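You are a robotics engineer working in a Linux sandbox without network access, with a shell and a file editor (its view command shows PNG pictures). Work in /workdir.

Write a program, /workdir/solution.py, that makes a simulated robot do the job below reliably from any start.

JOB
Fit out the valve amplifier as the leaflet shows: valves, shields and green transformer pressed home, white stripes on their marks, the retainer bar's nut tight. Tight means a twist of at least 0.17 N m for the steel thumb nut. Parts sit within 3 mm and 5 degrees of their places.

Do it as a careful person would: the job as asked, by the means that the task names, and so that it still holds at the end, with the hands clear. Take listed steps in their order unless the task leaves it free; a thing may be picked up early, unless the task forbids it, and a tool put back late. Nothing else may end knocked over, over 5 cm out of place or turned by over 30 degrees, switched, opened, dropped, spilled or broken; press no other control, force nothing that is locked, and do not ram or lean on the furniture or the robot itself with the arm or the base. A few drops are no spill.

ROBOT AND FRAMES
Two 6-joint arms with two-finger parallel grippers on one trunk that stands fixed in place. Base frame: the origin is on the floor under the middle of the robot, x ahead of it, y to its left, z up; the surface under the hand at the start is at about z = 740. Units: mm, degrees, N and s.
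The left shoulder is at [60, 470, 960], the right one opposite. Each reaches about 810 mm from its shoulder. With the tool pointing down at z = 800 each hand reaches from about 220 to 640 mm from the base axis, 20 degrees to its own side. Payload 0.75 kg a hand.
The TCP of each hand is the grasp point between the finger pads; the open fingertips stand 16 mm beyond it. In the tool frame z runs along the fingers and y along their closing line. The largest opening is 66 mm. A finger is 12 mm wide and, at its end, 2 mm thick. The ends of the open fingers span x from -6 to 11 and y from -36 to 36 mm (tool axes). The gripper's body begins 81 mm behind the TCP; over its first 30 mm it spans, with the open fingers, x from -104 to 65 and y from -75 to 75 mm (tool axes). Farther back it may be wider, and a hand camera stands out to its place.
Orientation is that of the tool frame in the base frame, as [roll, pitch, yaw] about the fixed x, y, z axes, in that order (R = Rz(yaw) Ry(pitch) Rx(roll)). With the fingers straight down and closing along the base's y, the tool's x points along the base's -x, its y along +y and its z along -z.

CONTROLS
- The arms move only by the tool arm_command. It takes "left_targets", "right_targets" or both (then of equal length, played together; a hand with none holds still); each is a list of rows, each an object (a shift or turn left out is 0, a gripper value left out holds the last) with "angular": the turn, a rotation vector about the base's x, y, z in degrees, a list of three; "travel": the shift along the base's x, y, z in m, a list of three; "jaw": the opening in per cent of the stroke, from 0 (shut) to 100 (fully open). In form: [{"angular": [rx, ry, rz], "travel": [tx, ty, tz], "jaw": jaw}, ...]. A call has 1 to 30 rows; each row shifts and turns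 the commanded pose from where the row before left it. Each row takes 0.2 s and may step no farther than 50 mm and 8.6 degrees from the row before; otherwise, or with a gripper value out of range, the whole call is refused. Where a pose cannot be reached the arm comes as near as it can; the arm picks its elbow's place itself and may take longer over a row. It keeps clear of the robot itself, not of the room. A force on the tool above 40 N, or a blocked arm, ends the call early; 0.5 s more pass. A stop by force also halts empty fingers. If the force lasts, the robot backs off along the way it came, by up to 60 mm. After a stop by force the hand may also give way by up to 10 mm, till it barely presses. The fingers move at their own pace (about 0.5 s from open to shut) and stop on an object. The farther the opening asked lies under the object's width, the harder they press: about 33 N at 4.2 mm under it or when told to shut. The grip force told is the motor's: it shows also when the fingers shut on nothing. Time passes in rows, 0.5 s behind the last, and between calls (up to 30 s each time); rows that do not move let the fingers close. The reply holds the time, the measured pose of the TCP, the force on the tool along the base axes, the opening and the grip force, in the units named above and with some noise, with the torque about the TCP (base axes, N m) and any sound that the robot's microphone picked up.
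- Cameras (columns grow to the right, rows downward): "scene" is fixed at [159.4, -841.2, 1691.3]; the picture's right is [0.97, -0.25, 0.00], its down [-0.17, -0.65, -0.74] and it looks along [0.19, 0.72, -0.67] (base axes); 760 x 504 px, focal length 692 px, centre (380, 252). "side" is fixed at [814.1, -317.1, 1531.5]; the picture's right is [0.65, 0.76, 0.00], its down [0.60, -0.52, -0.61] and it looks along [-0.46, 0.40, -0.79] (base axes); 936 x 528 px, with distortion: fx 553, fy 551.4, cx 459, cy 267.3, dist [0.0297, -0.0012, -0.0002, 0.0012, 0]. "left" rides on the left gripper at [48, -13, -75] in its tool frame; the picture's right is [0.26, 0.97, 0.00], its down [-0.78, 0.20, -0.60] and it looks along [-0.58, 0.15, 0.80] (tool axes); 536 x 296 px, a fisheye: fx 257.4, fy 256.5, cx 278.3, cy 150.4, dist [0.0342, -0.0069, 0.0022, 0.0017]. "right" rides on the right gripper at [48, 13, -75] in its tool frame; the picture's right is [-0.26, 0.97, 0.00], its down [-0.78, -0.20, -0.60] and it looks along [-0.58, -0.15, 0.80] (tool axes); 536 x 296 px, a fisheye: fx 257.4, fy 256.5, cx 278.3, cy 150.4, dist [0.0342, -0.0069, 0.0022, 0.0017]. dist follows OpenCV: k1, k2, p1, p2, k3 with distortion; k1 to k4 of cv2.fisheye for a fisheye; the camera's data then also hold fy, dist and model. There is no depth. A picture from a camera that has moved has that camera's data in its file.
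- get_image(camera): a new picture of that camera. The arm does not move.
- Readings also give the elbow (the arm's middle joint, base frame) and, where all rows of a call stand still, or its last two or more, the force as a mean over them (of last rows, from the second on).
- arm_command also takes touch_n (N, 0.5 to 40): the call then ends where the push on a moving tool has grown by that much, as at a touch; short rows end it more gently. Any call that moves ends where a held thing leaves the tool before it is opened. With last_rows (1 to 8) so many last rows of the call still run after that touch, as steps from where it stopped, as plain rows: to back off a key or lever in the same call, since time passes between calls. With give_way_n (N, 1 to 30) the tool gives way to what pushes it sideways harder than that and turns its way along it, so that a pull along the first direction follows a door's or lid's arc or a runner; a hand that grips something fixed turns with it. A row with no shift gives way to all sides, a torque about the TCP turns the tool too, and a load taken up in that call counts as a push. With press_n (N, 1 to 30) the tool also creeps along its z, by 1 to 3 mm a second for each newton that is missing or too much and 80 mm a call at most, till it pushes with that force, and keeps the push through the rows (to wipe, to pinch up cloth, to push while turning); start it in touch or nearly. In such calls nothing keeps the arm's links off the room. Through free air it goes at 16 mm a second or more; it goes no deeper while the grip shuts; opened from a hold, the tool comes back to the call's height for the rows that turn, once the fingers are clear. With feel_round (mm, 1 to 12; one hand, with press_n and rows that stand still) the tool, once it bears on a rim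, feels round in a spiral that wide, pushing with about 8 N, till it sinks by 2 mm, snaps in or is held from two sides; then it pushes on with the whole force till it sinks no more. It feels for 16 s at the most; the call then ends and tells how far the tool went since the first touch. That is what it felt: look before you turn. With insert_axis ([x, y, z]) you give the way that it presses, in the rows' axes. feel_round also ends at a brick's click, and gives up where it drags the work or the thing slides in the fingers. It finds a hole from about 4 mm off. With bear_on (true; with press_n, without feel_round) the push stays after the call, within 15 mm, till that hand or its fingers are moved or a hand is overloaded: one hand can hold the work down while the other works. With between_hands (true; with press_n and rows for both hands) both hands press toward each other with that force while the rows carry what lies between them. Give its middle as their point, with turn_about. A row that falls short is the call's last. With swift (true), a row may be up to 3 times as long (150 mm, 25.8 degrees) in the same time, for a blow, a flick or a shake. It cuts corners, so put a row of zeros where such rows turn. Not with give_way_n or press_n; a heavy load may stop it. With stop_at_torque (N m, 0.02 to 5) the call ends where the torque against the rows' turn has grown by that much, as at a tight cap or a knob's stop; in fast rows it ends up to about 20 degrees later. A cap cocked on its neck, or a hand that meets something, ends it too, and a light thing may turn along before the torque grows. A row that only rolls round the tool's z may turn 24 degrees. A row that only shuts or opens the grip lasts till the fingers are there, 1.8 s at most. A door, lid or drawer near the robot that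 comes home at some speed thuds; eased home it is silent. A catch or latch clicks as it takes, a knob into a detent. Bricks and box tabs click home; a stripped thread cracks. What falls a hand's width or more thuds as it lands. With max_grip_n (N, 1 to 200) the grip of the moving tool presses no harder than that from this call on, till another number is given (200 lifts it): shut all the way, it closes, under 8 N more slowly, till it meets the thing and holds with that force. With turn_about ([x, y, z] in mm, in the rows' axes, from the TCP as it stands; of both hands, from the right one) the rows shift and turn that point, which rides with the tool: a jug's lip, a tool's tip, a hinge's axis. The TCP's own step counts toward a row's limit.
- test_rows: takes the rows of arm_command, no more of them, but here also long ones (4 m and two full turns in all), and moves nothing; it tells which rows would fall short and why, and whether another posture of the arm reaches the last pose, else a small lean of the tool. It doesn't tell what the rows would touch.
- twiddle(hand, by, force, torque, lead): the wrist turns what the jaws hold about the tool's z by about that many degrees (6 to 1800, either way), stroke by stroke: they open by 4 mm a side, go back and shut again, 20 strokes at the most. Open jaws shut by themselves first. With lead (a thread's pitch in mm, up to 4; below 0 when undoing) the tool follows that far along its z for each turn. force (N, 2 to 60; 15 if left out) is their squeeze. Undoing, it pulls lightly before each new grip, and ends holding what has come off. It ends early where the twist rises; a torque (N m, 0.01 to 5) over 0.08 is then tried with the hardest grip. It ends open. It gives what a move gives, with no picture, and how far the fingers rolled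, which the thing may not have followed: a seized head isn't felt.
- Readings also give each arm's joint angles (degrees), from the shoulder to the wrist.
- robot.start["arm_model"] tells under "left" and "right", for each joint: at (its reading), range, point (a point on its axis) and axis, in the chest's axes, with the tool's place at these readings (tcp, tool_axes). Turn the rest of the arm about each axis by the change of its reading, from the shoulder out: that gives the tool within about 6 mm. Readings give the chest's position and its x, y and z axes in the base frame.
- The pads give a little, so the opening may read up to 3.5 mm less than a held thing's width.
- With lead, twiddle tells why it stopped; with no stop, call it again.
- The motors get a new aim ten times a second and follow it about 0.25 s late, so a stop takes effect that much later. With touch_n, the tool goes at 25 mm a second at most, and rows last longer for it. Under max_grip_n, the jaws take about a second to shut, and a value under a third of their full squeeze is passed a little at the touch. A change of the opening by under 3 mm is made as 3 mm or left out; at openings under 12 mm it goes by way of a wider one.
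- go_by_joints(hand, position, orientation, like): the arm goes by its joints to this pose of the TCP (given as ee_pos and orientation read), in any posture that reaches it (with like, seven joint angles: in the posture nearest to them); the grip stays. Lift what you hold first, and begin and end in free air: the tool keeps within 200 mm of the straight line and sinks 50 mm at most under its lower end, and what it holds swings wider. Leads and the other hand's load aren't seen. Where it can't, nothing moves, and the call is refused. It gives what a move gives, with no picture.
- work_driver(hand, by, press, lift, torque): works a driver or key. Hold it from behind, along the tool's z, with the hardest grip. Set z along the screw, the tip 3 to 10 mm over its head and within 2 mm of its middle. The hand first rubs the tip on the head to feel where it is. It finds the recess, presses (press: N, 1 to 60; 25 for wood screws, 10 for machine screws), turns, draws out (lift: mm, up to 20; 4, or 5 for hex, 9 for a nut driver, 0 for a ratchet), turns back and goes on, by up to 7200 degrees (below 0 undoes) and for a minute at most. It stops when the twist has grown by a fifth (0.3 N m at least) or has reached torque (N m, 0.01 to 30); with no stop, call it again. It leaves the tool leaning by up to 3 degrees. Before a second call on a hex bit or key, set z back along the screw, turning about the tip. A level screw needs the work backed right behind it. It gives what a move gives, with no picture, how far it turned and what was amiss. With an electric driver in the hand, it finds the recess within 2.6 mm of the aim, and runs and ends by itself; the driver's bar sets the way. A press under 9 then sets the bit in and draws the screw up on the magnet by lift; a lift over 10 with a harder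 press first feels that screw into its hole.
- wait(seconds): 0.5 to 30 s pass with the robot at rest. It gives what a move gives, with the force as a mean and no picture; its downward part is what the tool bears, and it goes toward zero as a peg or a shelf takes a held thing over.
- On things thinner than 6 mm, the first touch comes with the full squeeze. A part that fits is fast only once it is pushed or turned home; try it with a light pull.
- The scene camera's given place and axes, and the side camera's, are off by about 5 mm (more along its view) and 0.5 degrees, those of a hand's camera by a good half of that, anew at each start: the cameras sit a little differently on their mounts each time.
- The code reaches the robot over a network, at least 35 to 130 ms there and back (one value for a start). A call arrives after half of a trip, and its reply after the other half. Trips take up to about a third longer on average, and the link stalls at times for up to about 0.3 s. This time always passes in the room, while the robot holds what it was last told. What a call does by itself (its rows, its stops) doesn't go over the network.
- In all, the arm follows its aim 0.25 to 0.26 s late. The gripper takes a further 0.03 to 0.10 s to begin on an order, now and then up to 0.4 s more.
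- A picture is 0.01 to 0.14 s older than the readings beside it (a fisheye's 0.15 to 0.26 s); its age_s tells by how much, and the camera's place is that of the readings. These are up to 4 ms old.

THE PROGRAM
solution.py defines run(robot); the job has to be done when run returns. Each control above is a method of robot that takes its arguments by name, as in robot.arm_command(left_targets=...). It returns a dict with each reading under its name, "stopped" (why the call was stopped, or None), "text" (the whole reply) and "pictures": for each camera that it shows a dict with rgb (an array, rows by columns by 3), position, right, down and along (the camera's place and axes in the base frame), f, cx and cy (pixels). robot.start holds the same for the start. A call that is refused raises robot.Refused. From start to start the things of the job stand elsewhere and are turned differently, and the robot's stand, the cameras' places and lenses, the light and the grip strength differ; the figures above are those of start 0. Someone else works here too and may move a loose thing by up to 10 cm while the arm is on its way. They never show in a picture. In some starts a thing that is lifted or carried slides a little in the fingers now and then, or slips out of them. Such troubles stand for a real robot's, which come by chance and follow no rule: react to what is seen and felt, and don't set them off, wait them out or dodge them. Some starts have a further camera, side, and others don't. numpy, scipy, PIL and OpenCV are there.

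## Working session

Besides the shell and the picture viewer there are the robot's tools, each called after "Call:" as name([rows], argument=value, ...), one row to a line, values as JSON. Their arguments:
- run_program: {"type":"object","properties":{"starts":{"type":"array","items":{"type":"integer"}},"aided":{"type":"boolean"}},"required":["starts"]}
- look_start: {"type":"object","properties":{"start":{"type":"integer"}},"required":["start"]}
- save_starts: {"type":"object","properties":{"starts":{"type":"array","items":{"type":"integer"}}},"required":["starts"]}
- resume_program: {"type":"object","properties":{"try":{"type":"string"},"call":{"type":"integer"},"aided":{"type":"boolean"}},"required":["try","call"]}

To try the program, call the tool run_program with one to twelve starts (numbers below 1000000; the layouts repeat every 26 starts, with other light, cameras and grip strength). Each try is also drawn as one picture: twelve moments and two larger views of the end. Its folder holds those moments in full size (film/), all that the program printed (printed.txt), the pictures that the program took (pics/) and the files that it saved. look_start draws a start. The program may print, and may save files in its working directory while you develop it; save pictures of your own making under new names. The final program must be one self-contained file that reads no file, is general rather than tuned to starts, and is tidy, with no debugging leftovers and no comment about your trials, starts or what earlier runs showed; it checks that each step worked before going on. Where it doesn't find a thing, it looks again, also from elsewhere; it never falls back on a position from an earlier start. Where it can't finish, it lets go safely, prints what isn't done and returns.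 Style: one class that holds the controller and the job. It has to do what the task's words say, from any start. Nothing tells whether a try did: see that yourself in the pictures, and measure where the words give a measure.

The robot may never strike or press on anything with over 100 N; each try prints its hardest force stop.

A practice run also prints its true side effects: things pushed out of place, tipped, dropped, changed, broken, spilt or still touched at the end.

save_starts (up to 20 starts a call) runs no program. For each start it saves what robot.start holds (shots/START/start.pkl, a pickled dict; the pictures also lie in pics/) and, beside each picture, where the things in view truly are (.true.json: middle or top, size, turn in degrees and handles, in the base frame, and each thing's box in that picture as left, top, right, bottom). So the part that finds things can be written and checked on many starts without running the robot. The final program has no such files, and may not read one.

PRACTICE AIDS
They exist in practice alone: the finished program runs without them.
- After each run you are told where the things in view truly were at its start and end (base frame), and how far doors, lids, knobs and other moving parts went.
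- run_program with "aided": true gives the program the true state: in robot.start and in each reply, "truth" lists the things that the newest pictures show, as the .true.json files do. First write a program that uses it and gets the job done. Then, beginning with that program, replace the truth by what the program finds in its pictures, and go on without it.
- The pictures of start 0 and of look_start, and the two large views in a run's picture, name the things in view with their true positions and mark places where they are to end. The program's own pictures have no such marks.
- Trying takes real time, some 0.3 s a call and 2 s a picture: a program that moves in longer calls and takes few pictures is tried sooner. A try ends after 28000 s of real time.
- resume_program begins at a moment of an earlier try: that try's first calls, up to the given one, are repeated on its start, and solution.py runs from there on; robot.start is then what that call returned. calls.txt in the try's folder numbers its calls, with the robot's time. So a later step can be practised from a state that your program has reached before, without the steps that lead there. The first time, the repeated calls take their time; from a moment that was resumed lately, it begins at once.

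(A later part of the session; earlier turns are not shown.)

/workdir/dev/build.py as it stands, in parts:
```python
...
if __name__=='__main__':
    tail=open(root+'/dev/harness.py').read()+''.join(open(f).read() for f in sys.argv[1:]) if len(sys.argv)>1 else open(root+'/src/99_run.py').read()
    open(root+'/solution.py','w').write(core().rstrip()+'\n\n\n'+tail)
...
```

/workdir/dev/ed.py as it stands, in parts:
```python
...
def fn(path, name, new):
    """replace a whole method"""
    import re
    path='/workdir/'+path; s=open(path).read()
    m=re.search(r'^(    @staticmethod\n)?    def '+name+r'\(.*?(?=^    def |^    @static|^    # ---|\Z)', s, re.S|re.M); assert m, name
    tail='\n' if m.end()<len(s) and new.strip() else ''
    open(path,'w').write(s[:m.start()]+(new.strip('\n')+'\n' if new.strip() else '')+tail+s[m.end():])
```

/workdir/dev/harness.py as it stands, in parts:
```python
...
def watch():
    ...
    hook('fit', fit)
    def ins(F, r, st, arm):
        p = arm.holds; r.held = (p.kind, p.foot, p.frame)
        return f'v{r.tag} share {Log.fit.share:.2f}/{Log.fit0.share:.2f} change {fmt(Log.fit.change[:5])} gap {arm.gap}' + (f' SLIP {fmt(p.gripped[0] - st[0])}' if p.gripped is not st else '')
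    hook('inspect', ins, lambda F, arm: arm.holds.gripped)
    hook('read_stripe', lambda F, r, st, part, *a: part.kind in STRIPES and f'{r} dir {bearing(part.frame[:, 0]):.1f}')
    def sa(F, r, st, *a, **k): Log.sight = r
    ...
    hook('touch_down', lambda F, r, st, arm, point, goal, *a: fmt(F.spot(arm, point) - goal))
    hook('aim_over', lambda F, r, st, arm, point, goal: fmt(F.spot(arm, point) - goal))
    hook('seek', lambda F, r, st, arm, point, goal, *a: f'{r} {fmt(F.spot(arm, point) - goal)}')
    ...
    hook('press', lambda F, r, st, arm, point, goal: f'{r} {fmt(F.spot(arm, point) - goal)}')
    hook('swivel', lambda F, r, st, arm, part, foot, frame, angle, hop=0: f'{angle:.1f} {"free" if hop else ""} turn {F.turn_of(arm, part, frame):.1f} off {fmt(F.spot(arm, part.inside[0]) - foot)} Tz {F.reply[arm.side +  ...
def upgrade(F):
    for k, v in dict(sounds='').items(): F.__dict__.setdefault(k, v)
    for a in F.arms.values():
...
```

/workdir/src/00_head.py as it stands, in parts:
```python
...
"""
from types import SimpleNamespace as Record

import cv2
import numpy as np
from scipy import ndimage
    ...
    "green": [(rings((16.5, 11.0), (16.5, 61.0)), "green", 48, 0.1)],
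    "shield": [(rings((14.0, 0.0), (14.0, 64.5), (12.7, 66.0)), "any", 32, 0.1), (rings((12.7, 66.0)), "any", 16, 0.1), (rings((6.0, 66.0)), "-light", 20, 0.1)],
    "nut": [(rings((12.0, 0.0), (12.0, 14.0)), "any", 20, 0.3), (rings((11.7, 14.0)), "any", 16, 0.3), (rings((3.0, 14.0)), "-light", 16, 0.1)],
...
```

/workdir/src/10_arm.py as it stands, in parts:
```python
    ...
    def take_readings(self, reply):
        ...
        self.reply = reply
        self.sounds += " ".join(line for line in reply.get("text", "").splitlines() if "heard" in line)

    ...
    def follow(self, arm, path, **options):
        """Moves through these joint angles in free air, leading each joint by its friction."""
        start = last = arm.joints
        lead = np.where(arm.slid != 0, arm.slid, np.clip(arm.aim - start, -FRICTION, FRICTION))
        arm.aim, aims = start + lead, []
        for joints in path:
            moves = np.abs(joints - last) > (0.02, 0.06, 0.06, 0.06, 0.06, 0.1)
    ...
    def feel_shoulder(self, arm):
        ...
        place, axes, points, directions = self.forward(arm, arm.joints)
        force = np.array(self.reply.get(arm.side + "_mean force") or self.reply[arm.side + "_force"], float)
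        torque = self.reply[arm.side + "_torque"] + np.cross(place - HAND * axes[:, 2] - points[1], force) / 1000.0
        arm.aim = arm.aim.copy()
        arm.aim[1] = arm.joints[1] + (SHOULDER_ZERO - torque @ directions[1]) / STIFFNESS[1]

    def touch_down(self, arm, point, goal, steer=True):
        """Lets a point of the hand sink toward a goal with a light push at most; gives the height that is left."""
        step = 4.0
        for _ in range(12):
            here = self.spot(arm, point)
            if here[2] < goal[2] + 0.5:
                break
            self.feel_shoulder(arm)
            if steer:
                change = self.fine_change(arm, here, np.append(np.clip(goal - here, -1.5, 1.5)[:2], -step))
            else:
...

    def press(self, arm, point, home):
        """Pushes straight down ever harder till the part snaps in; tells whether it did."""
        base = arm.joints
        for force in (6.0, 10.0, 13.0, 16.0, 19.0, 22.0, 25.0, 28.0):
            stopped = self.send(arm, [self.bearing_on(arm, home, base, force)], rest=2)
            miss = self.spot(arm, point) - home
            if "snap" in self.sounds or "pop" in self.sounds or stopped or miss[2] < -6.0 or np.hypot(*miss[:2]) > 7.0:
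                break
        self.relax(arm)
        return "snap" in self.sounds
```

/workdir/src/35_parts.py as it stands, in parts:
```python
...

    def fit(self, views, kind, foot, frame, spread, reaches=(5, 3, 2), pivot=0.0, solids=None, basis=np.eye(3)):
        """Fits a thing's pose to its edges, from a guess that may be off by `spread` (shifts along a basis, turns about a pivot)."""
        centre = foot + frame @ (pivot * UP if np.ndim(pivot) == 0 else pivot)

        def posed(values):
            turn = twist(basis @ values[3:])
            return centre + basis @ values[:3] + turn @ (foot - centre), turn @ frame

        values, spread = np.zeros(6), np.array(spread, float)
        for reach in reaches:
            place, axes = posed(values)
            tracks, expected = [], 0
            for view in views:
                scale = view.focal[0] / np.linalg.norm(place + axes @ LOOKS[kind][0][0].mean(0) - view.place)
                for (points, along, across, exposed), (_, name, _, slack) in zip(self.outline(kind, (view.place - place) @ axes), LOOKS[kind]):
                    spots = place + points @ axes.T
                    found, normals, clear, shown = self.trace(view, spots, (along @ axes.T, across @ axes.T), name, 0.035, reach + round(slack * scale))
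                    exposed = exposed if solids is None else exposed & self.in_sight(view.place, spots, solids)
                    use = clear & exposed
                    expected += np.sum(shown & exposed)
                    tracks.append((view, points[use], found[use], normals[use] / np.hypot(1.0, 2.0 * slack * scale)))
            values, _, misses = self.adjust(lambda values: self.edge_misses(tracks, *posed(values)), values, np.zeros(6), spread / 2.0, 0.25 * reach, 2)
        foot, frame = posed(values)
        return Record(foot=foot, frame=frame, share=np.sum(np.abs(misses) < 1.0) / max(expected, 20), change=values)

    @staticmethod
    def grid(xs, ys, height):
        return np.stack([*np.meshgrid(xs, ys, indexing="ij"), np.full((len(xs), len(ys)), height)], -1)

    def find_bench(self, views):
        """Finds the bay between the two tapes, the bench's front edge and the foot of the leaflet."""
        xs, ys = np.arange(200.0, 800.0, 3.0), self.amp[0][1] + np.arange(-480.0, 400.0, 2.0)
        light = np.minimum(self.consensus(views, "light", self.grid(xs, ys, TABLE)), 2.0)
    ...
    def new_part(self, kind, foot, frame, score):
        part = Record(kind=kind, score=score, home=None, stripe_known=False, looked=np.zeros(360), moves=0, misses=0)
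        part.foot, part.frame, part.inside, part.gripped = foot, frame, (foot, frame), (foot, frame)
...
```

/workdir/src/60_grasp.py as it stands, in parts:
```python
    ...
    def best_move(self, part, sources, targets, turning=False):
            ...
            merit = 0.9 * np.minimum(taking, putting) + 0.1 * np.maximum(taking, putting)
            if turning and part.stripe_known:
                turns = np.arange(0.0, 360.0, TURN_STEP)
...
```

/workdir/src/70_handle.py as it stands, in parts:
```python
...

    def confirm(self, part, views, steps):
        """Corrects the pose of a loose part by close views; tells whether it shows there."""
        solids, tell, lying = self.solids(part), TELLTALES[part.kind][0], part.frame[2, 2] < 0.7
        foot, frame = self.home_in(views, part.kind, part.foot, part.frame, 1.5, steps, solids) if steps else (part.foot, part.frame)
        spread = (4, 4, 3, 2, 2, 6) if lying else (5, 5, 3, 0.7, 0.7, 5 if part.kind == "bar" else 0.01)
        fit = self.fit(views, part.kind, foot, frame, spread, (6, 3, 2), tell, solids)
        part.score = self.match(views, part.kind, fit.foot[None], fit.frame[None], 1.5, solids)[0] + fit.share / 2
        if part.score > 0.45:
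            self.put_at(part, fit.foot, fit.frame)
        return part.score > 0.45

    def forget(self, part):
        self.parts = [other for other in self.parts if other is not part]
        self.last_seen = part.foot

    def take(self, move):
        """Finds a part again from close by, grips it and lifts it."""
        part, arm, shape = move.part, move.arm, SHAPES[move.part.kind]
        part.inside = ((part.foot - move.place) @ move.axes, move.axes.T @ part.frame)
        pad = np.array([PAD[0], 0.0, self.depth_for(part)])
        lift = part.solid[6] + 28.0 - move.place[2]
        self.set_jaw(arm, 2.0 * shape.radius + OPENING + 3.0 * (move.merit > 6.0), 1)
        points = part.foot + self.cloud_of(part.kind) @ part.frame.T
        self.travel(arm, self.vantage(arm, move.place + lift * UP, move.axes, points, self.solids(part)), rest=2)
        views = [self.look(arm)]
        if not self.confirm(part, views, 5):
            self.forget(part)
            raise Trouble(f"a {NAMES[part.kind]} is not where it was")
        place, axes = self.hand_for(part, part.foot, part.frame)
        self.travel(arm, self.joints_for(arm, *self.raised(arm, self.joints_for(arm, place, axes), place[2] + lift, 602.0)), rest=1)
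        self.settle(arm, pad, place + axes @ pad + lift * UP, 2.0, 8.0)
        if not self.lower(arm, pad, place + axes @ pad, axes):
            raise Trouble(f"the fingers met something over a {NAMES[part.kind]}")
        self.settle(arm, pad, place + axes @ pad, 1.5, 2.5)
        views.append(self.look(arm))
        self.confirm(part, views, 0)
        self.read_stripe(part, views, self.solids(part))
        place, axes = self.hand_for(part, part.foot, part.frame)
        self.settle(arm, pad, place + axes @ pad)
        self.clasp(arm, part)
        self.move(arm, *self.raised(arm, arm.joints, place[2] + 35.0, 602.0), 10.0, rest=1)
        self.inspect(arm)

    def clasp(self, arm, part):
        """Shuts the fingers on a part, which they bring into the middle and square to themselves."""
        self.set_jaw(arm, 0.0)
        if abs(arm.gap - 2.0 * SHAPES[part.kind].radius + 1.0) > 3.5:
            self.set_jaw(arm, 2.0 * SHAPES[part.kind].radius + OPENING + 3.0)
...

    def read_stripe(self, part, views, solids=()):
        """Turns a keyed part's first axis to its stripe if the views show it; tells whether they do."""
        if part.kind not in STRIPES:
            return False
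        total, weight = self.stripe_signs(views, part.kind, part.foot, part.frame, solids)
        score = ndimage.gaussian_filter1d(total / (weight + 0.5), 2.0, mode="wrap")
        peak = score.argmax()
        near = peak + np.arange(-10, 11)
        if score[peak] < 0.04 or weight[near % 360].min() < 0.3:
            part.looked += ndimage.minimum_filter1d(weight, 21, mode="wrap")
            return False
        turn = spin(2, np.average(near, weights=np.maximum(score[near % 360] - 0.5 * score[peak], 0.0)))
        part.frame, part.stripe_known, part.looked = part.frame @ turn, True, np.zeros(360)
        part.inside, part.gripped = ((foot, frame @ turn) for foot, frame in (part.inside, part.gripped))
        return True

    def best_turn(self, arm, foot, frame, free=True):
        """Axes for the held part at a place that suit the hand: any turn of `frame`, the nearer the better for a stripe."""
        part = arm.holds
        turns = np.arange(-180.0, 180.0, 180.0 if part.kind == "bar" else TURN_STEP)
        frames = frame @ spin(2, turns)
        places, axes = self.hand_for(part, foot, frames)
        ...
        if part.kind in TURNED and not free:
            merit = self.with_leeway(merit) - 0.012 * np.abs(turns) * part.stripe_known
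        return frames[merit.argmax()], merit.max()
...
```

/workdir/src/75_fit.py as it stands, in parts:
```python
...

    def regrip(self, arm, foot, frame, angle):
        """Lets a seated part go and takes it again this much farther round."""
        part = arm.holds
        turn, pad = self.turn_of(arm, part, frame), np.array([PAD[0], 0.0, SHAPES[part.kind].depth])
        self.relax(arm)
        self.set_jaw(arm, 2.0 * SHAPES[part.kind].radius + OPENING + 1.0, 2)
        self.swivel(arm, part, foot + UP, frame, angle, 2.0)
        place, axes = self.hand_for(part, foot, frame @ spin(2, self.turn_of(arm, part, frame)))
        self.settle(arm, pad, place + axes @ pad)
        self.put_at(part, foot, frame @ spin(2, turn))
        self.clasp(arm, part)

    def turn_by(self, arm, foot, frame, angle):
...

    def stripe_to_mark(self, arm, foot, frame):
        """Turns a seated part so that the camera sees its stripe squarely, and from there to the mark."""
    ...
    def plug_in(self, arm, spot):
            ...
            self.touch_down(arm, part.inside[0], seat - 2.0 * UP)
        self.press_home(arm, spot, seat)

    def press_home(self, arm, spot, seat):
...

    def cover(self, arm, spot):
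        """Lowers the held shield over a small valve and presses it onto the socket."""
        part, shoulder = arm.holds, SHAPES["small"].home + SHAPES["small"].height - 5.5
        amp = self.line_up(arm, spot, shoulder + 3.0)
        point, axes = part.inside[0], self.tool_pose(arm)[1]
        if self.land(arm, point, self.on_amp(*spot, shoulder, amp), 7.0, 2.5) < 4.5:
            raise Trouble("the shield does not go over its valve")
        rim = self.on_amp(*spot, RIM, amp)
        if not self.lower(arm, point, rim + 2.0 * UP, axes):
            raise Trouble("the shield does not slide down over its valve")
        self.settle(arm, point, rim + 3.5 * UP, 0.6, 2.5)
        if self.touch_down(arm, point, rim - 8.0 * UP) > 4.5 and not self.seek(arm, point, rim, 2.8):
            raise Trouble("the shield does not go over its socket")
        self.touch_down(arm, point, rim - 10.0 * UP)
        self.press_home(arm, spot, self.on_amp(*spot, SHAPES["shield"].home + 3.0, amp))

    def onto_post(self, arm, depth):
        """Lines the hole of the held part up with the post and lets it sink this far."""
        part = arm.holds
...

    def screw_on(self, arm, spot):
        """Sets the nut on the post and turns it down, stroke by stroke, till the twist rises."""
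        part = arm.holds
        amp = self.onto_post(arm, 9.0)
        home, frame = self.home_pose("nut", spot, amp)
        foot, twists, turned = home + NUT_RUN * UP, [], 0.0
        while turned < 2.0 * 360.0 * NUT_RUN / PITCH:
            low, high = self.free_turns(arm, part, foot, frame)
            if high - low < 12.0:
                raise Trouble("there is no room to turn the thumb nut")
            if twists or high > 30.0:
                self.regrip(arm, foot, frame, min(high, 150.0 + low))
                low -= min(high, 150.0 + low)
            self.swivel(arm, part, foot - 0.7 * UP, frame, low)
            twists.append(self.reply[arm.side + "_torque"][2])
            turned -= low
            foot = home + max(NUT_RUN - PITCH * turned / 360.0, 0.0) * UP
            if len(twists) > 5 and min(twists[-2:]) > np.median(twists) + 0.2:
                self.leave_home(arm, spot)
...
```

```bash
cd /workdir/dev; cat > /tmp/p2.py <<'EOF'
from ed import *
sub('src/00_head.py','''[(rings((14.0, 0.0), (14.0, 64.5), (12.7, 66.0)), "any", 32, 0.1), (rings((12.7, 66.0)), "any", 16, 0.1), (rings((6.0, 66.0)), "-light", 20, 0.1)]''',
 '''[(rings((13.8, 0.0), (13.8, 64.5), (12.3, 66.0)), "any", 32, 0.2), (rings((12.3, 66.0)), "any", 16, 0.2), (rings((5.65, 66.0)), "-light", 24, 0.0)]''')
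sub('src/00_head.py','import cv2\n','import re\n\nimport cv2\n')
sub('src/00_head.py','from types import SimpleNamespace as Record\n\nimport re\n','import re\nfrom types import SimpleNamespace as Record\n')
sub('src/05_init.py','self.sounds = ""','self.sounds = []')
sub('src/10_arm.py','''self.sounds += " ".join(line for line in reply.get("text", "").splitlines() if "heard" in line)''',
 '''self.sounds += re.findall("snap|pop", " ".join(re.findall("heard.*", reply.get("text", ""))))''')
fn('src/35_parts.py','fit','''
    def fit(self, views, kind, foot, frame, spread, reaches=(5, 3, 2), pivot=0.0, solids=None, basis=np.eye(3)):
        """Fits a thing's pose to its edges, from a guess that may be off by `spread` (shifts along a basis, turns about a pivot)."""
        centre, pieces = foot + frame @ (pivot * UP if np.ndim(pivot) == 0 else pivot), np.eye(len(LOOKS[kind]))

        def posed(values):
            turn = twist(basis @ values[3:6])
            return centre + basis @ values[:3] + turn @ (foot - centre), turn @ frame

        values, spread = np.zeros(6 + len(pieces)), np.append(spread, np.full(len(pieces), 0.5))
        for reach in reaches:
            place, axes = posed(values)
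            tracks, swells, expected = [], [], 0
            for view in views:
                scale = view.focal[0] / np.linalg.norm(place + axes @ LOOKS[kind][0][0].mean(0) - view.place)
                for (points, along, across, exposed), (_, name, _, slack), piece in zip(self.outline(kind, (view.place - place) @ axes), LOOKS[kind], pieces):
                    spots, weight = place + points @ axes.T, 1.0 / np.hypot(1.0, 2.0 * slack * scale)
                    found, normals, clear, shown = self.trace(view, spots, (along @ axes.T, across @ axes.T), name, 0.035, reach + round(slack * scale))
                    if solids is not None:
                        exposed = exposed & self.in_sight(view.place, spots, solids)
                    if kind in STRIPES:
                        exposed = exposed & ((np.abs(bearing(points)) > 40.0) | (np.abs(along[:, 2]) < 0.7))
                    use = clear & exposed
                    expected += np.sum(shown & exposed)
                    tracks.append((view, points[use], found[use], weight * normals[use]))
                    swells.append(np.tile(weight * scale * piece, (use.sum(), 1)))
            swells = np.vstack(swells)
            values, _, misses = self.adjust(lambda values: self.edge_misses(tracks, *posed(values)) + swells @ values[6:],
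                                            values, 0.0 * values, spread / 2.0, 0.25 * reach, 2)
        foot, frame = posed(values)
        return Record(foot=foot, frame=frame, share=np.sum(np.abs(misses) < 1.0) / max(expected, 20), change=values)
''')
fn('src/70_handle.py','confirm','''
    def confirm(self, part, views, steps):
        """Corrects the pose of a loose part by close views; tells whether it shows there."""
        solids, tell, lying = self.solids(part), TELLTALES[part.kind][0], part.frame[2, 2] < 0.7
        solids = solids[solids[:, 6] > TABLE + 20.0]
        foot, frame = part.foot, part.frame
        if steps:
            level = SHAPES[part.kind].radius - tell * frame[2, 2] if lying else 12.0 * (foot[2] > TABLE + 6.0)
            foot, frame = self.home_in(views, part.kind, np.append(foot[:2], TABLE + level), frame, 1.5, steps, solids)
        depth = 0.5 if steps else 2.0
        spread = (4, 4, depth, 2, 2, 6) if lying else (5, 5, depth, 0.5, 0.5, 5 if part.kind == "bar" else 0.01)
        fit = self.fit(views, part.kind, foot, frame, spread, (6, 3, 2), tell, solids)
        part.score = self.match(views, part.kind, fit.foot[None], fit.frame[None], 1.5, solids)[0] + fit.share / 2
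        if part.score > 0.45:
            self.put_at(part, fit.foot, fit.frame)
        return part.score > 0.45
''')
fn('src/70_handle.py','inspect','''
    def inspect(self, arm, carried=True):
        """Looks at the held part and corrects how it sits in the fingers, also after a slip."""
        part, view = arm.holds, self.look(arm)
        if arm.gap < 2.0 * SHAPES[part.kind].radius - 9.0:
            arm.holds = None
            self.forget(part)
            self.last_seen = view.tool[0]
            raise Trouble(f"the {NAMES[part.kind]} slipped out of the fingers")
        foot, frame = self.held_pose(arm, part.gripped)
        basis = np.column_stack([np.cross(view.tool[1][:, 1], frame[:, 2]), view.tool[1][:, 1], frame[:, 2]])
        pad = view.tool[0] + view.tool[1] @ PAD
        spread = (1.0, 1.0, 1.5, 1.5, 3.0, 1.5) if part.kind == "bar" else (0.5, 1.5, 1.5, 1.5, 0.3, 0.01)
        fit = self.fit([view], part.kind, foot, frame, spread, (5, 3, 2), (pad - foot) @ frame, None, basis)
        if carried:
            slips = np.stack(np.meshgrid(np.arange(-6.0, 6.1, 1.5), np.arange(-15.0, 6.1, 1.5), np.arange(-18.0, 18.1, 3.0)), -1).reshape(-1, 3)
            turns = basis @ spin(1, slips[:, 2]) @ basis.T
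            feet, frames = pad + turns @ (foot - pad) + slips[:, :2] @ basis[:, ::2].T, turns @ frame
            size = np.linalg.norm(slips * (4.0, 1.0, 0.5 if part.kind == "bar" else 2.5), axis=1)
            best = np.argmax(self.match([view], part.kind, feet, frames, 1.5, ()) - 0.008 * size)
            slid = self.fit([view], part.kind, feet[best], frames[best], spread, (5, 3, 2), (pad - foot) @ frame, None, basis)
            if slid.share > max(fit.share + 0.18, 0.5):
                self.hold_as(arm, slid.foot, slid.frame)
                part.gripped, fit = part.inside, slid
        if fit.share > 0.4:
            self.hold_as(arm, fit.foot, fit.frame)
        self.put_at(part, *self.held_pose(arm))
        return view
''')
fn('src/70_handle.py','read_stripe','''
    def read_stripe(self, part, views, solids=()):
        """Turns a keyed part's first axis toward its stripe as the views show it; the more squarely seen, the more it counts."""
        if part.kind not in STRIPES:
            return
        total, weight = self.stripe_signs(views, part.kind, part.foot, part.frame, solids)
        score = ndimage.gaussian_filter1d(total / (weight + 0.5), 2.0, mode="wrap")
        near = score.argmax() + np.arange(-10, 11)
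        if score.max() < 0.04 or weight[near % 360].min() < 0.3:
            part.looked += ndimage.minimum_filter1d(weight, 21, mode="wrap")
            part.doubt = np.inf if part.looked[0] > 1.5 and part.doubt > 3.0 else part.doubt
            return
        angle = wrap(np.average(near, weights=np.maximum(score[near % 360] - 0.5 * score.max(), 0.0)))
        eye = (views[-1].place - part.foot) @ part.frame
        doubt = np.hypot(0.9, 5.0 * np.sin(np.radians(bearing(eye) - angle))) + 3.0 * (len(views) > 2)
        share = 1.0 if abs(angle) > 12.0 else 1.0 / (1.0 + (doubt / part.doubt) ** 2)
        turn = spin(2, share * angle)
        part.frame, part.looked = part.frame @ turn, np.zeros(360)
        part.doubt = doubt if abs(angle) > 12.0 else min(doubt, part.doubt)
        part.inside, part.gripped = ((foot, frame @ turn) for foot, frame in (part.inside, part.gripped))
''')
sub('src/35_parts.py','stripe_known=False','doubt=np.inf')
sub('src/60_grasp.py','if turning and part.stripe_known:','if turning and np.isfinite(part.doubt):')
sub('src/70_handle.py','* part.stripe_known','* np.isfinite(part.doubt)')
fn('src/70_handle.py','release','''
    def opening_for(self, arm, part, place, axes):
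        """How wide the fingers may open round a part at this tool pose."""
        gaps, solids = np.minimum(2.0 * SHAPES[part.kind].radius + np.arange(8.0, 25.0, 2.0), STROKE), self.solids(part)
        rooms = [self.room(place + self.finger_cloud(gap) @ axes.T, solids).min() for gap in gaps]
        return gaps[np.argmax(np.minimum(rooms, (gaps - gaps[0]) / 2.0 + 4.0) + 0.01 * gaps)]

    def release(self, arm):
        """Opens the fingers without a jerk and lifts them clear of the part."""
        part = arm.holds
        self.relax(arm, 0.8)
        self.set_jaw(arm, self.opening_for(arm, part, *self.tool_pose(arm)), 2)
        arm.holds = None
        self.rise(arm, part.solid[6] + 30.0)
''')
fn('src/10_arm.py','relax','''
    def relax(self, arm, push=0.0):
        """Takes the strain off the arm, but for this share of the shoulder's friction, downward."""
        self.feel_shoulder(arm)
        aim = arm.joints + push * FRICTION * np.eye(6)[1]
        if np.abs(aim - arm.aim).max() > 0.1:
            self.send(arm, [aim], rest=1)
''')
fn('src/10_arm.py','press','''
    def press(self, arm, point, home):
        """Pushes straight down ever harder till a sound tells that the part is in, or no more is allowed."""
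        base, heard = arm.joints, len(self.sounds)
        for force in (6.0, 10.0, 13.0, 16.0, 19.0, 22.0, 25.0, 28.0):
            stopped = self.send(arm, [self.bearing_on(arm, home, base, force)], rest=2)
            miss = self.spot(arm, point) - home
            if self.sounds[heard:] or stopped or miss[2] < -7.0 or np.hypot(*miss[:2]) > 7.0:
                break
''')
sub('src/10_arm.py','''        start = last = arm.joints
''','''        self.feel_shoulder(arm)
        start = last = arm.joints
''')
sub('src/10_arm.py','''        arm.aim, aims = start + lead, []
''','''        arm.aim, aims = np.where(np.arange(6) == 1, arm.aim, start + lead), []
''')
sub('src/10_arm.py','''        force = np.array(self.reply.get(arm.side + "_mean force") or self.reply[arm.side + "_force"], float)
''','''        force = np.array(self.reply.get(arm.side + "_mean force") or self.reply[arm.side + "_force"], float)
''')
# taking
fn('src/70_handle.py','take','''
    def take(self, move):
        """Finds a part again from close by, grips it and lifts it."""
        part, arm = move.part, move.arm
        part.inside = ((part.foot - move.place) @ move.axes, move.axes.T @ part.frame)
        self.set_jaw(arm, self.opening_for(arm, part, move.place, move.axes), 1)
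        points = part.foot + self.cloud_of(part.kind) @ part.frame.T
        self.travel(arm, self.vantage(arm, np.append(move.place[:2], part.solid[6] + 28.0), move.axes, points, self.solids(part)), rest=2)
        views = [self.look(arm)]
        if not self.confirm(part, views, 5):
            self.forget(part)
            raise Trouble(f"a {NAMES[part.kind]} is not where it was")
        self.reach_for(arm, part)
        views.append(self.look(arm))
        self.confirm(part, views, 0)
        self.read_stripe(part, views, self.solids(part))
        self.clasp(arm, part)
        self.move(arm, *self.raised(arm, arm.joints, self.tool_pose(arm)[0][2] + 35.0, 602.0), 10.0, rest=1)
        self.inspect(arm)

    def reach_for(self, arm, part):
        """Brings the open fingers down on both sides of a part."""
        pad = np.array([PAD[0], 0.0, self.depth_for(part)])
        place, axes = self.hand_for(part, part.foot, part.frame)
        above = self.raised(arm, self.joints_for(arm, place, axes), part.solid[6] + 28.0, 602.0)[0]
        self.travel(arm, self.joints_for(arm, above, axes), rest=1)
        self.settle(arm, pad, above + axes @ pad, 2.0, 8.0)
        if not self.lower(arm, pad, place + axes @ pad, axes):
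            raise Trouble(f"the fingers met something over a {NAMES[part.kind]}")
        self.settle(arm, pad, place + axes @ pad, 1.5, 2.5)
''')
sub('src/70_handle.py','''        self.set_jaw(arm, 0.0)
''','''        place, axes = self.hand_for(part, part.foot, part.frame)
        self.settle(arm, PAD, place + axes @ PAD)
        self.set_jaw(arm, 0.0)
''')
fn('src/75_fit.py','swivel','''
    def swivel(self, arm, part, foot, frame, angle):
        """Carries the hand round the axis of a seated part."""
        start, joints, path = self.turn_of(arm, part, frame), arm.joints, []
        count = int(abs(angle) / 6.0) + 1
        for share in np.arange(1, count + 1) / count:
            joints = self.joints_for(arm, *self.hand_for(part, foot, frame @ spin(2, start + share * angle)), joints)
            path.append(joints)
        self.follow(arm, path, rest=2)
''')
fn('src/75_fit.py','regrip','''
    def regrip(self, arm, foot, frame, angle):
        """Lets a seated part go and takes it again this much farther round."""
        part = arm.holds
        self.put_at(part, foot, frame @ spin(2, self.turn_of(arm, part, frame)))
        self.release(arm)
        part.inside = (part.inside[0], part.inside[1] @ spin(2, -angle))
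        self.set_jaw(arm, self.opening_for(arm, part, *self.hand_for(part, foot, part.frame)), 1)
        self.reach_for(arm, part)
        self.clasp(arm, part)
        part.doubt = np.hypot(part.doubt, 0.7)
''')
fn('src/75_fit.py','stripe_to_mark','''
    def face(self, arm, foot, frame, angle):
        """Takes a seated part anew this much farther round, turning it back first as far as the hand lacks room."""
        while abs(angle) > 12.0:
            low, high = self.free_turns(arm, arm.holds, foot, frame)
            if high - low < 12.0:
                raise Trouble(f"there is no room to turn the {NAMES[arm.holds.kind]}")
            back = np.clip(np.clip(angle, low, high) - angle, low, high)
            if abs(back) > 4.0:
                self.swivel(arm, arm.holds, foot - 0.7 * UP, frame, back)
            step = np.clip(angle, low - back, high - back)
            self.regrip(arm, foot, frame, step)
            angle -= step

    def stripe_to_mark(self, arm, foot, frame):
        """Takes a seated part so that the camera sees its stripe squarely, and turns it from there to the mark."""
        part = arm.holds
        for _ in range(8):
            view = self.inspect(arm, False)
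            self.read_stripe(part, [view])
            camera, turn = bearing((view.place - part.foot) @ part.frame), self.turn_of(arm, part, frame)
            if part.doubt < 2.3 and abs(turn) < 1.2:
                return
            if part.doubt < 2.3:
                self.turn_by(arm, foot, frame, -turn)
                part.doubt = min(part.doubt, 2.2)
            elif np.isfinite(part.doubt):
                self.face(arm, foot, frame, -camera)
            else:
                angles = wrap(np.arange(360.0) - camera)
                self.face(arm, foot, frame, angles[np.argmax(ndimage.uniform_filter1d(np.exp(-part.looked), 80, mode="wrap") * (400.0 - np.abs(angles)))])
        raise Trouble(f"the stripe of the {NAMES[part.kind]} could not be brought to its mark")
''')
fn('src/75_fit.py','press_home','''
    def press_home(self, arm, spot, seat, frame):
        """Presses the held part in and lets it go; takes it anew if it does not snap or pops out again."""
        part = arm.holds
        for _ in range(3):
            self.sounds = []
            self.press(arm, part.inside[0], seat)
            self.put_at(part, seat, frame @ spin(2, self.turn_of(arm, part, frame)))
            if "snap" not in self.sounds:
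                break
            self.release(arm)
            if self.sounds[-1] == "snap":
                part.home = spot
                self.put_at(part, *self.home_pose(part.kind, spot))
                return
            self.reach_for(arm, part)
            self.clasp(arm, part)
            if part.kind in STRIPES:
                self.stripe_to_mark(arm, seat, frame)
        raise Trouble(f"the {NAMES[part.kind]} did not snap in")
''')
sub('src/75_fit.py','self.press_home(arm, spot, seat)\n','self.press_home(arm, spot, seat, frame)\n')
fn('src/75_fit.py','cover','''
    def cover(self, arm, spot):
        """Lowers the held shield over a small valve and presses it onto the socket."""
        part, shoulder = arm.holds, SHAPES["small"].home + SHAPES["small"].height - 5.5
        amp = self.line_up(arm, spot, shoulder + 3.0)
        point, axes, rim = part.inside[0], self.tool_pose(arm)[1], self.on_amp(*spot, RIM, amp)
        self.aim_over(arm, point, self.on_amp(*spot, shoulder, amp))
        self.sounds = []
        if self.touch_down(arm, point, self.on_amp(*spot, shoulder - 2.0, amp), False) > 1.5 or not self.lower(arm, point, rim + 2.0 * UP, axes):
            raise Trouble("the shield does not slide down over its valve")
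        self.settle(arm, point, rim + 3.5 * UP, 0.6, 2.5)
        if self.touch_down(arm, point, rim - 8.0 * UP) > 4.5 and not self.seek(arm, point, rim, 2.8):
            raise Trouble("the shield does not go over its socket")
        self.touch_down(arm, point, rim - 10.0 * UP)
        if self.sounds[-1:] == ["pop"]:
            raise Trouble("a small valve popped out under its shield")
        self.press_home(arm, spot, np.append(rim[:2], self.spot(arm, point)[2]), amp[1])
''')
fn('src/75_fit.py','screw_on','''
    def screw_on(self, arm, spot):
        """Sets the nut on the post and turns it down, stroke by stroke, till the twist rises."""
        part = arm.holds
        amp = self.onto_post(arm, 9.0)
        home, frame = self.home_pose("nut", spot, amp)
        foot, twists, turned = home + NUT_RUN * UP, [], 0.0
        while turned < 2.0 * 360.0 * NUT_RUN / PITCH:
            low, high = self.free_turns(arm, part, foot, frame)
            if high - low < 12.0:
                raise Trouble("there is no room to turn the thumb nut")
            if twists or high > 30.0:
                self.regrip(arm, foot, frame, min(high, 150.0 + low))
                low -= min(high, 150.0 + low)
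            self.swivel(arm, part, foot - 0.7 * UP, frame, low)
            twists.append(self.reply[arm.side + "_torque"][2])
            turned -= low
            foot = home + max(NUT_RUN - PITCH * turned / 360.0, 0.0) * UP
            if len(twists) > 5 and min(twists[-2:]) > np.median(twists) + 0.2:
                self.leave_home(arm, spot)
                return
        raise Trouble("the thumb nut does not get tight")
''')
sub('src/80_job.py','''        self.sounds = ""
''','')
sub('dev/harness.py',"dict(sounds='').items(): F.__dict__.setdefault(k, v)","dict().items(): F.__dict__.setdefault(k, v)\n    F.sounds = []\n    for p in F.parts:\n        if not hasattr(p, 'doubt'): p.doubt = 5. if p.stripe_known else np.inf")
sub('dev/harness.py',"def ins(F, r, st, arm):","def ins(F, r, st, arm, carried=True):")
sub('dev/harness.py',"lambda F, arm: arm.holds.gripped","lambda F, arm, *a: arm.holds.gripped")
sub('dev/harness.py',"share {Log.fit.share:.2f}/{Log.fit0.share:.2f} change {fmt(Log.fit.change[:5])}","share {Log.fit0.share:.2f}/{Log.fit.share:.2f} change {fmt((Log.fit0 if carried else Log.fit).change[:5])}")
sub('dev/harness.py',"f'{r} dir {bearing(part.frame[:, 0]):.1f}'","f'doubt {part.doubt:.1f} dir {bearing(part.frame[:, 0]):.1f} true {tdir(F, part)}'")
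sub('dev/harness.py',"def upgrade(F):","""def tdir(F, p):
    q = sorted([t for t in F.robot.truth or [] if NAMES[p.kind].split()[0] in t['name']], key=lambda t: np.linalg.norm(t['centre'] - p.foot - 30 * UP))
    return q and (wrap(q[0]['yaw'] - 90), q[0]['tilt'])
def upgrade(F):""")
sub('dev/harness.py',"""frame, angle, hop=0: f'{angle:.1f} {"free" if hop else ""} turn""","""frame, angle: f'{angle:.1f} turn""")
sub('dev/harness.py',"""    hook('aim_over',""","""    hook('regrip', lambda F, r, st, arm, foot, frame, angle: f'{angle:.0f} gap {arm.gap}')
    hook('aim_over',""")
EOF
PYTHONPATH=. python3 /tmp/p2.py; cat > t14.py <<'EOF'
from lib import *
for m in ('m1','m2','m3','m4','m5','m6','m7','m8','m9','m10','m11','m12'):
    F,d=get(f'/workdir/runs/037_start0/{m}.pkl'); V=d['views']; F0,_=get(f'/workdir/runs/037_start0/m{int(m[1:])-1}.pkl'); upgrade(F0)
    kind,foot,frame=V[0].held; p=min([p for p in F0.parts if p.kind==kind],key=lambda p:np.linalg.norm(p.foot-foot)); s=p.foot
    F0.confirm(p,V[:1],5); a=p.foot; sc=p.score
    if len(V)>1: F0.confirm(p,V[:2],0); F0.read_stripe(p,V[:2],F0.solids(p))
    print(m,kind,fmt(s),fmt(a),fmt(p.foot),'old',fmt(V[min(1,len(V)-1)].held[1]),'score %.2f %.2f'%(sc,p.score),fmt(np.degrees(p.frame[:2,2])), '%.1f %.1f'%(bearing(p.frame[:,0]),p.doubt))
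EOF
python3 t14.py
```

```text
m1 large [617.1,-157.3,739.5] [616.9,-156.8,740.] [617.1,-156.,738.1] old [617.2,-156.1,738.2] score 1.14 1.08 [0.,-0.] 2.1 inf
m2 large [605.3,-69.2,740.] [604.8,-68.7,740.] [604.2,-68.8,740.4] old [604.7,-68.2,740.3] score 0.94 0.92 [0.,-0.1] -124.6 0.9
m3 large [325.1,18.6,739.6] [326.8,18.7,740.] [326.7,19.5,741.2] old [326.9,18.8,740.2] score 0.92 1.04 [0.,0.1] 7.3 inf
m4 small [599.7,-16.3,741.] [599.4,-14.2,740.] [598.5,-15.3,741.3] old [598.6,-15.1,741.2] score 1.16 1.32 [-0.1,-0.] 12.9 inf
m5 small [556.7,-209.7,739.1] [555.8,-209.,740.] [556.4,-209.5,740.3] old [556.6,-208.8,739.7] score 0.93 1.04 [-0.3,0.1] 2.3 inf
m6 small [266.7,-26.2,740.3] [265.8,-26.5,740.] [265.8,-26.3,740.2] old [266.,-25.7,741.2] score 1.18 1.29 [0.1,0.] 0.3 inf
m7 green [388.2,-164.4,749.4] [387.4,-163.2,752.] [387.7,-163.4,750.3] old [389.8,-158.6,743.9] score 0.61 0.98 [0.2,0.] -157.6 4.2
m8 large [273.9,170.5,742.7] [275.5,169.4,740.] [275.7,170.9,739.4] old [275.,170.2,740.5] score 0.97 0.92 [0.1,-0.2] -148.9 1.5
m9 shield [337.9,199.5,739.6] [337.2,199.9,740.] [337.3,200.,739.5] old [337.5,199.8,738.9] score 1.12 1.09 [-0.3,-0.7] 3.0 inf
m10 shield [321.5,137.1,739.3] [321.2,137.4,740.] [321.7,137.8,739.6] old [322.4,137.,738.1] score 0.81 1.03 [-0.1,-0.5] 8.4 inf
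m11 shield [304.7,83.2,739.] [304.1,83.4,739.9] [303.8,83.1,740.6] old [306.5,84.2,735.2] score 1.09 1.11 [0.2,0.] 9.3 inf
m12 bar [312.2,-127.3,749.9] [312.1,-126.5,751.5] [312.1,-126.5,751.5] old [312.2,-127.3,749.9] score 1.07 1.07 [0.1,-0.9] 100.6 inf
```

```bash
cd /workdir/dev; cat > t15.py <<'EOF'
from lib import *
def stats(paths):
    R={s:[] for s in SIDES}
    for p in paths:
        F,d=get(p); upgrade(F); prev={}
        for n,name,kw,r in d.get('log',[]):
            if name!='arm_command': continue
            F.take_readings(r)
            for s in SIDES:
                a=F.arms[s]
                if s in prev and s+'_targets' in kw:
                    dq=a.joints-prev[s]; rows=kw[s+'_targets']
                    R[s].append((*dq,*(tq_of(F,a)/STIFFNESS),len(rows),F.levers(a,a.joints)[0]+.55,a.gap<35 and r[s+'_gripper_force']>10))
                prev[s]=a.joints.copy()
    for s in SIDES:
        X=np.array(R[s])
        if not len(X): continue
        for j,nm in enumerate(('base','shoulder','elbow','roll','pitch','turn')):
            m=(X[:,12]<8)
            up=X[m&(X[:,j]>.35),6+j]; dn=X[m&(X[:,j]<-.35),6+j]; st=X[np.abs(X[:,j])<.08,6+j]
            q=lambda v:fmt(np.percentile(v,[10,50,90]),2) if len(v) else ''
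            print(s,nm,'+',q(up),len(up),'-',q(dn),len(dn),'stuck',fmt(np.percentile(st,[2,10,90,98]),2) if len(st) else '')
stats(sorted(glob.glob('/workdir/runs/037_start0/m*.pkl')))
print([ 'log' in pickle.load(open(p,'rb')) for p in SURV[:1]])
EOF
python3 t15.py
```

```text
left base + [0.,0.05,0.14] 5 - [-0.18,-0.07,0.04] 6 stuck [-0.23,-0.16,0.19,0.39]
left shoulder + [0.52,0.67,1.06] 55 - [-1.42,-1.21,-0.3] 17 stuck [-1.37,-0.53,2.14,3.69]
left elbow + [0.15,0.27,0.31] 22 - [-0.38,-0.31,-0.01] 23 stuck [-0.24,-0.08,0.42,1.04]
left roll + [-0.11,0.11,0.16] 28 - [-0.14,-0.1,0.09] 23 stuck [-0.34,-0.16,0.19,0.28]
left pitch + [0.22,0.46,0.49] 27 - [-0.54,-0.48,0.22] 53 stuck [-0.55,-0.51,0.42,0.48]
left turn + [-0.08,-0.04,0.05] 23 - [-0.1,0.05,0.13] 34 stuck [-0.14,-0.09,0.14,0.17]
right base + [0.04,0.13,0.3] 9 - [-0.31,-0.24,0.1] 6 stuck [-0.28,-0.18,0.25,0.45]
right shoulder + [0.52,0.73,0.96] 45 - [-1.65,-1.39,-0.95] 19 stuck [-1.12,-0.5,3.28,5.2]
right elbow + [-0.02,0.16,0.24] 21 - [-0.33,-0.24,0.15] 33 stuck [-0.28,-0.2,0.56,1.26]
right roll + [-0.04,0.12,0.18] 28 - [-0.18,-0.12,0.18] 32 stuck [-0.29,-0.13,0.25,0.34]
right pitch + [0.11,0.34,0.4] 33 - [-0.46,-0.38,0.09] 51 stuck [-0.72,-0.49,0.37,0.45]
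right turn + [-0.11,-0.04,0.14] 37 - [-0.11,0.09,0.18] 33 stuck [-0.2,-0.12,0.31,0.36]
[False]
```

```bash
cd /workdir/dev; cat > /tmp/p3.py <<'EOF'
from ed import *
sub('src/10_arm.py',"arm.joints[1] + (SHOULDER_ZERO - torque @ directions[1]) / STIFFNESS[1]","arm.joints[1] + SHOULDER_ZERO - torque @ directions[1] / STIFFNESS[1]")
sub('src/10_arm.py',"        step = 4.0\n        for _ in range(12)","        step = 5.0\n        for _ in range(12)")
sub('src/10_arm.py',"""                step = 4.0
            elif step > 4.0:
                break
            else:
                step = 8.0""","""                step = 5.0
            elif step > 5.0:
                break
            else:
                step = 9.0""")
EOF
PYTHONPATH=. python3 /tmp/p3.py
cat > e16.py <<'EOF'
def checkpoint(robot):
    import glob, re
    t = robot.start['t']; best = None
    for p in sorted(glob.glob(f'/workdir/runs/*_start{here()}/printed.txt'), reverse=True):
        for name, call, tt in re.findall(r'dump (\S+) call (\d+) t (\S+)', open(p).read()):
            if abs(float(tt) - t) < .051: return load(robot, os.path.dirname(p) + f'/{name}.pkl')
def run(robot):
    watch()
    if robot.start['t'] > 1:
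        F, d = checkpoint(robot); upgrade(F); steps = d.get('steps')
        if not steps: F.take_stock(d['views']); steps = F.steps()
        del d
    else:
        F = Fitter(Spy(robot)); Log.quiet = True; views = F.survey(); dump(F, 'survey', views=views); Log.quiet = False; Log.views = []
        F.take_stock(views); del views; steps = F.steps()
    k = 0
    try:
        for kind, spot in steps:
            while not any(p.kind == kind and p.home == spot for p in F.parts):
                dump(F, f'm{k}', views=Log.views, steps=steps); Log.views = []; k += 1
                F.advance(kind, spot)
    except Exception:
        traceback.print_exc()
    dump(F, f'm{k}', views=Log.views, steps=steps)
EOF
cd ..; python3 dev/build.py dev/e16.py; grep dump runs/037_start0/printed.txt | tail -3
```

```text
dump m10 call 507 t 793.2
dump m11 call 542 t 843.8
dump m12 call 545 t 848.7
```

Call:
resume_program(try="037_start0", call=542, aided=true)

```text
start 0: the program ran to its end; ended at 906 s after 49 calls; force stops 0; side effects: none; picture: runs/038_start0/film.png
truly, at the start (base frame, mm): valve amplifier middle [461.0, 57.0, 822.0], turned -93.0 degrees; retainer bar middle [317.0, -125.0, 756.0], turned -80.0 degrees; large valve middle [610.0, -66.0, 787.0], turned -35.0 degrees; large valve middle [622.0, -154.0, 787.0], turned 85.0 degrees; small valve middle [604.0, -13.0, 768.0], turned -164.0 degrees; small valve middle [271.0, -24.0, 768.0], turned -52.0 degrees; small valve middle [561.0, -206.0, 768.0], turned 65.0 degrees; green transformer middle [393.0, -161.0, 781.0], turned -65.0 degrees; valve shield middle [309.0, 85.0, 773.0], turned 87.0 degrees; valve shield middle [326.0, 140.0, 773.0], turned -177.0 degrees; valve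 shield middle [342.0, 202.0, 773.0], turned 31.0 degrees; steel thumb nut middle [263.0, 230.0, 747.0], turned -92.0 degrees; orange block middle [410.0, 263.0, 765.0], turned -94.0 degrees; short cream block middle [330.0, 263.0, 752.0], turned -90.0 degrees; wooden rest middle [317.0, -125.0, 746.0], turned 10.0 degrees; teal block middle [410.0, 337.0, 777.0], turned -98.0 degrees
truly, at the end (base frame, mm): valve amplifier middle [461.0, 57.0, 822.0], turned -93.0 degrees; retainer bar middle [498.0, 19.0, 888.0], turned -92.0 degrees; large valve middle [497.0, -19.0, 840.0], turned -90.0 degrees; large valve middle [501.0, 55.0, 840.0], turned -94.0 degrees; small valve middle [417.0, 33.0, 824.0], turned 151.0 degrees; small valve middle [423.0, 137.0, 825.0], turned -12.0 degrees; small valve middle [420.0, 86.0, 824.0], turned 42.0 degrees; green transformer middle [415.0, -21.0, 824.0], turned -94.0 degrees; valve shield middle [423.0, 137.0, 824.0], turned 22.0 degrees; valve shield middle [420.0, 85.0, 824.0], turned 163.0 degrees; valve shield middle [417.0, 33.0, 823.0], turned 74.0 degrees; steel thumb nut middle [263.0, 230.0, 747.0], turned -92.0 degrees; short cream block middle [330.0, 263.0, 752.0], turned -90.0 degrees; short cream block middle [330.0, 337.0, 752.0], turned -97.0 degrees; orange block middle [410.0, 263.0, 765.0], turned -94.0 degrees; teal block middle [410.0, 337.0, 777.0], turned -98.0 degrees
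dump m0 call 542 t 843.8
  #542 next_move(0) ==== bar (37.0, 41.0): bar at [312.,-127.,750.] left merit 6.1 lean 30 head -80 h 10 aside None t 844
  #545 confirm(0) v0 score 0.97 moved [-0.1,1.2,1.5] z 751.5 tilt [0.1,-0.7]
  #550 confirm(0) v1 score 1.13 moved [0.8,-2.4,-2.] z 749.5 tilt [-0.1,-0.4]
  #551 settle(1) MISS [0.2,1.3,-0.8]
  #554 inspect(1) v2 share 0.73/0.71 change [0.8,-0.5,0.7,-0.1,-0.4] gap 32.8
  #556 inspect(1) v3 share 0.84/0.75 change [1.7,-0.6,0.3,0.5,-0.6] gap 32.8
  #556 sight_again(0) share 0.70 n 14 off [-0.5,-1.,0.6] [-0.1,0.4,0.8] | true-est (tool x,y,z) [-3.1,1.6,1.5] tilt 0 est [-0.3,-0.9]
  #558 inspect(1) v4 share 0.76/0.70 change [1.7,-0.9,0.1,-0.2,-0.8] gap 32.8
  #558 sight_again(0) share 0.73 n 32 off [-0.2,-0.8,-1.2] [-0.1,-0.6,0.3] | true-est (tool x,y,z) [-2.9,-0.7,-0.2] tilt 1 est [-0.3,2.]
  #563 aim_over(4) [-0.1,-0.5,5.7]
  #567 touch_down(4) [-1.9,-0.7,2.7]
  #570 seek(3) True [1.,-0.7,-3.4]
  #572 touch_down(2) [-0.,0.1,0.3]
  #577 touch_down(5) [-0.3,-0.3,1.1]
dump m1 call 580 t 890.6
  #580 next_move(0) ==== nut (37.0, 41.0): nut at [260.,228.,740.] left merit 3.3 lean 25 head 16 h 15 aside None t 891
  #583 confirm(0) v0 score 1.12 moved [-1.7,0.9,-0.2] z 740.0 tilt [0.2,0.]
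  #589 settle(5) MISS [-0.1,1.2,14.7]
  #591 lower(2) False [-4.6,10.9,35.2]
Traceback (most recent call last):
  File "solution.py", line 1976, in run
    F.advance(kind, spot)
    ~~~~~~~~~^^^^^^^^^^^^
  File "solution.py", line 1714, in advance
    self.take(move)
    ~~~~~~~~~^^^^^^
  File "solution.py", line 1362, in take
    self.reach_for(arm, part)
    ~~~~~~~~~~~~~~^^^^^^^^^^^
  File "solution.py", line 1378, in reach_for
    raise Trouble(f"the fingers met something over a {NAMES[part.kind]}")
<run_path>.Trouble: the fingers met something over a thumb nut
dump m2 call 591 t 905.9
```

```bash
cd /workdir/dev; python3 - <<'EOF'
from vw import *
F,d=get('/workdir/runs/038_start0/m1.pkl'); V=d['views']; ims=[pic(F,V[i]) for i in (1,2,3,4)]
F,d=get('/workdir/runs/038_start0/m2.pkl'); V=d['views']; ims+=[pic(F,V[0])]
im=cv2.imread(sorted(glob.glob('/workdir/runs/038_start0/film/*'))[-1])[...,::-1]; ims.append(im)
mont(ims,'/tmp/m.png',2,.85)
arm=F.arms['left']
for n,name,kw,r in d['log']:
    if name=='arm_command':
        F.take_readings(r); print(n,len(kw['left_targets']),fmt(F.spot(arm)),fmt(arm.joints),fmt(tq_of(F,arm)/STIFFNESS),r['left_force'],r['text'].split('\n')[-1][:100] if 'short' in r['text'] else '')
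EOF
ls ../runs/038_start0/film
```

```text
581 1 [496.2,55.4,916.5] [37.1,44.3,52.,21.3,69.8,-64.6] [0.2,-1.,-0.4,-0.1,0.4,-0.] [-6.3, 5.8, -7.7] 
582 28 [256.2,228.5,791.7] [67.8,15.,133.7,-47.5,36.8,116.7] [0.1,0.4,0.2,-0.1,-0.5,-0.1] [1.3, -2.5, 4.9] chest axes: [[1.0, 0.0, 0.0], [0.0, 1.0, 0.0], [0.0, 0.0, 1.0]]
584 3 [256.1,228.7,791.4] [67.8,15.1,133.6,-47.5,36.9,116.7] [0.1,0.5,0.2,-0.2,-0.4,-0.1] [0.9, -1.1, 5.6] chest axes: [[1.0, 0.0, 0.0], [0.0, 1.0, 0.0], [0.0, 0.0, 1.0]]
585 5 [256.,228.4,790.5] [67.8,15.3,133.7,-47.8,36.6,117.] [0.3,0.5,0.2,-0.1,-0.5,-0.1] [2.6, -2.0, 5.5] chest axes: [[1.0, 0.0, 0.0], [0.0, 1.0, 0.0], [0.0, 0.0, 1.0]]
586 4 [255.9,228.5,790.4] [67.9,15.3,133.6,-47.7,36.7,116.9] [0.1,0.5,0.2,-0.1,-0.4,-0.1] [1.1, -2.3, 5.1] chest axes: [[1.0, 0.0, 0.0], [0.0, 1.0, 0.0], [0.0, 0.0, 1.0]]
587 4 [255.7,228.7,790.2] [67.9,15.3,133.7,-47.8,36.7,117.] [0.1,0.4,0.1,-0.2,-0.4,-0.1] [0.9, -1.0, 4.3] chest axes: [[1.0, 0.0, 0.0], [0.0, 1.0, 0.0], [0.0, 0.0, 1.0]]
588 4 [255.6,228.8,790.1] [67.9,15.3,133.7,-47.8,36.6,117.] [0.1,0.5,0.1,-0.1,-0.4,-0.1] [0.8, -1.2, 4.9] chest axes: [[1.0, 0.0, 0.0], [0.0, 1.0, 0.0], [0.0, 0.0, 1.0]]
589 4 [255.5,228.9,790.] [67.9,15.3,133.7,-47.7,36.7,117.] [0.1,0.5,0.2,-0.1,-0.4,-0.1] [0.8, -1.4, 5.1] chest axes: [[1.0, 0.0, 0.0], [0.0, 1.0, 0.0], [0.0, 0.0, 1.0]]
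590 5 [255.2,229.1,789.9] [68.,15.3,133.8,-47.8,36.7,117.1] [-0.,0.4,0.1,-0.1,-0.3,-0.1] [-0.1, -1.4, 3.9] chest axes: [[1.0, 0.0, 0.0], [0.0, 1.0, 0.0], [0.0, 0.0, 1.0]]
591 2 [251.,238.4,790.6] [68.2,15.3,133.7,-45.2,39.5,113.9] [0.1,-0.3,-0.4,0.1,0.5,0.1] [-1.4, 7.2, -3.8] 
00_87s.png
01_136s.png
02_177s.png
03_217s.png
04_257s.png
05_304s.png
06_379s.png
07_451s.png
08_532s.png
09_629s.png
10_774s.png
11_906s.png
```

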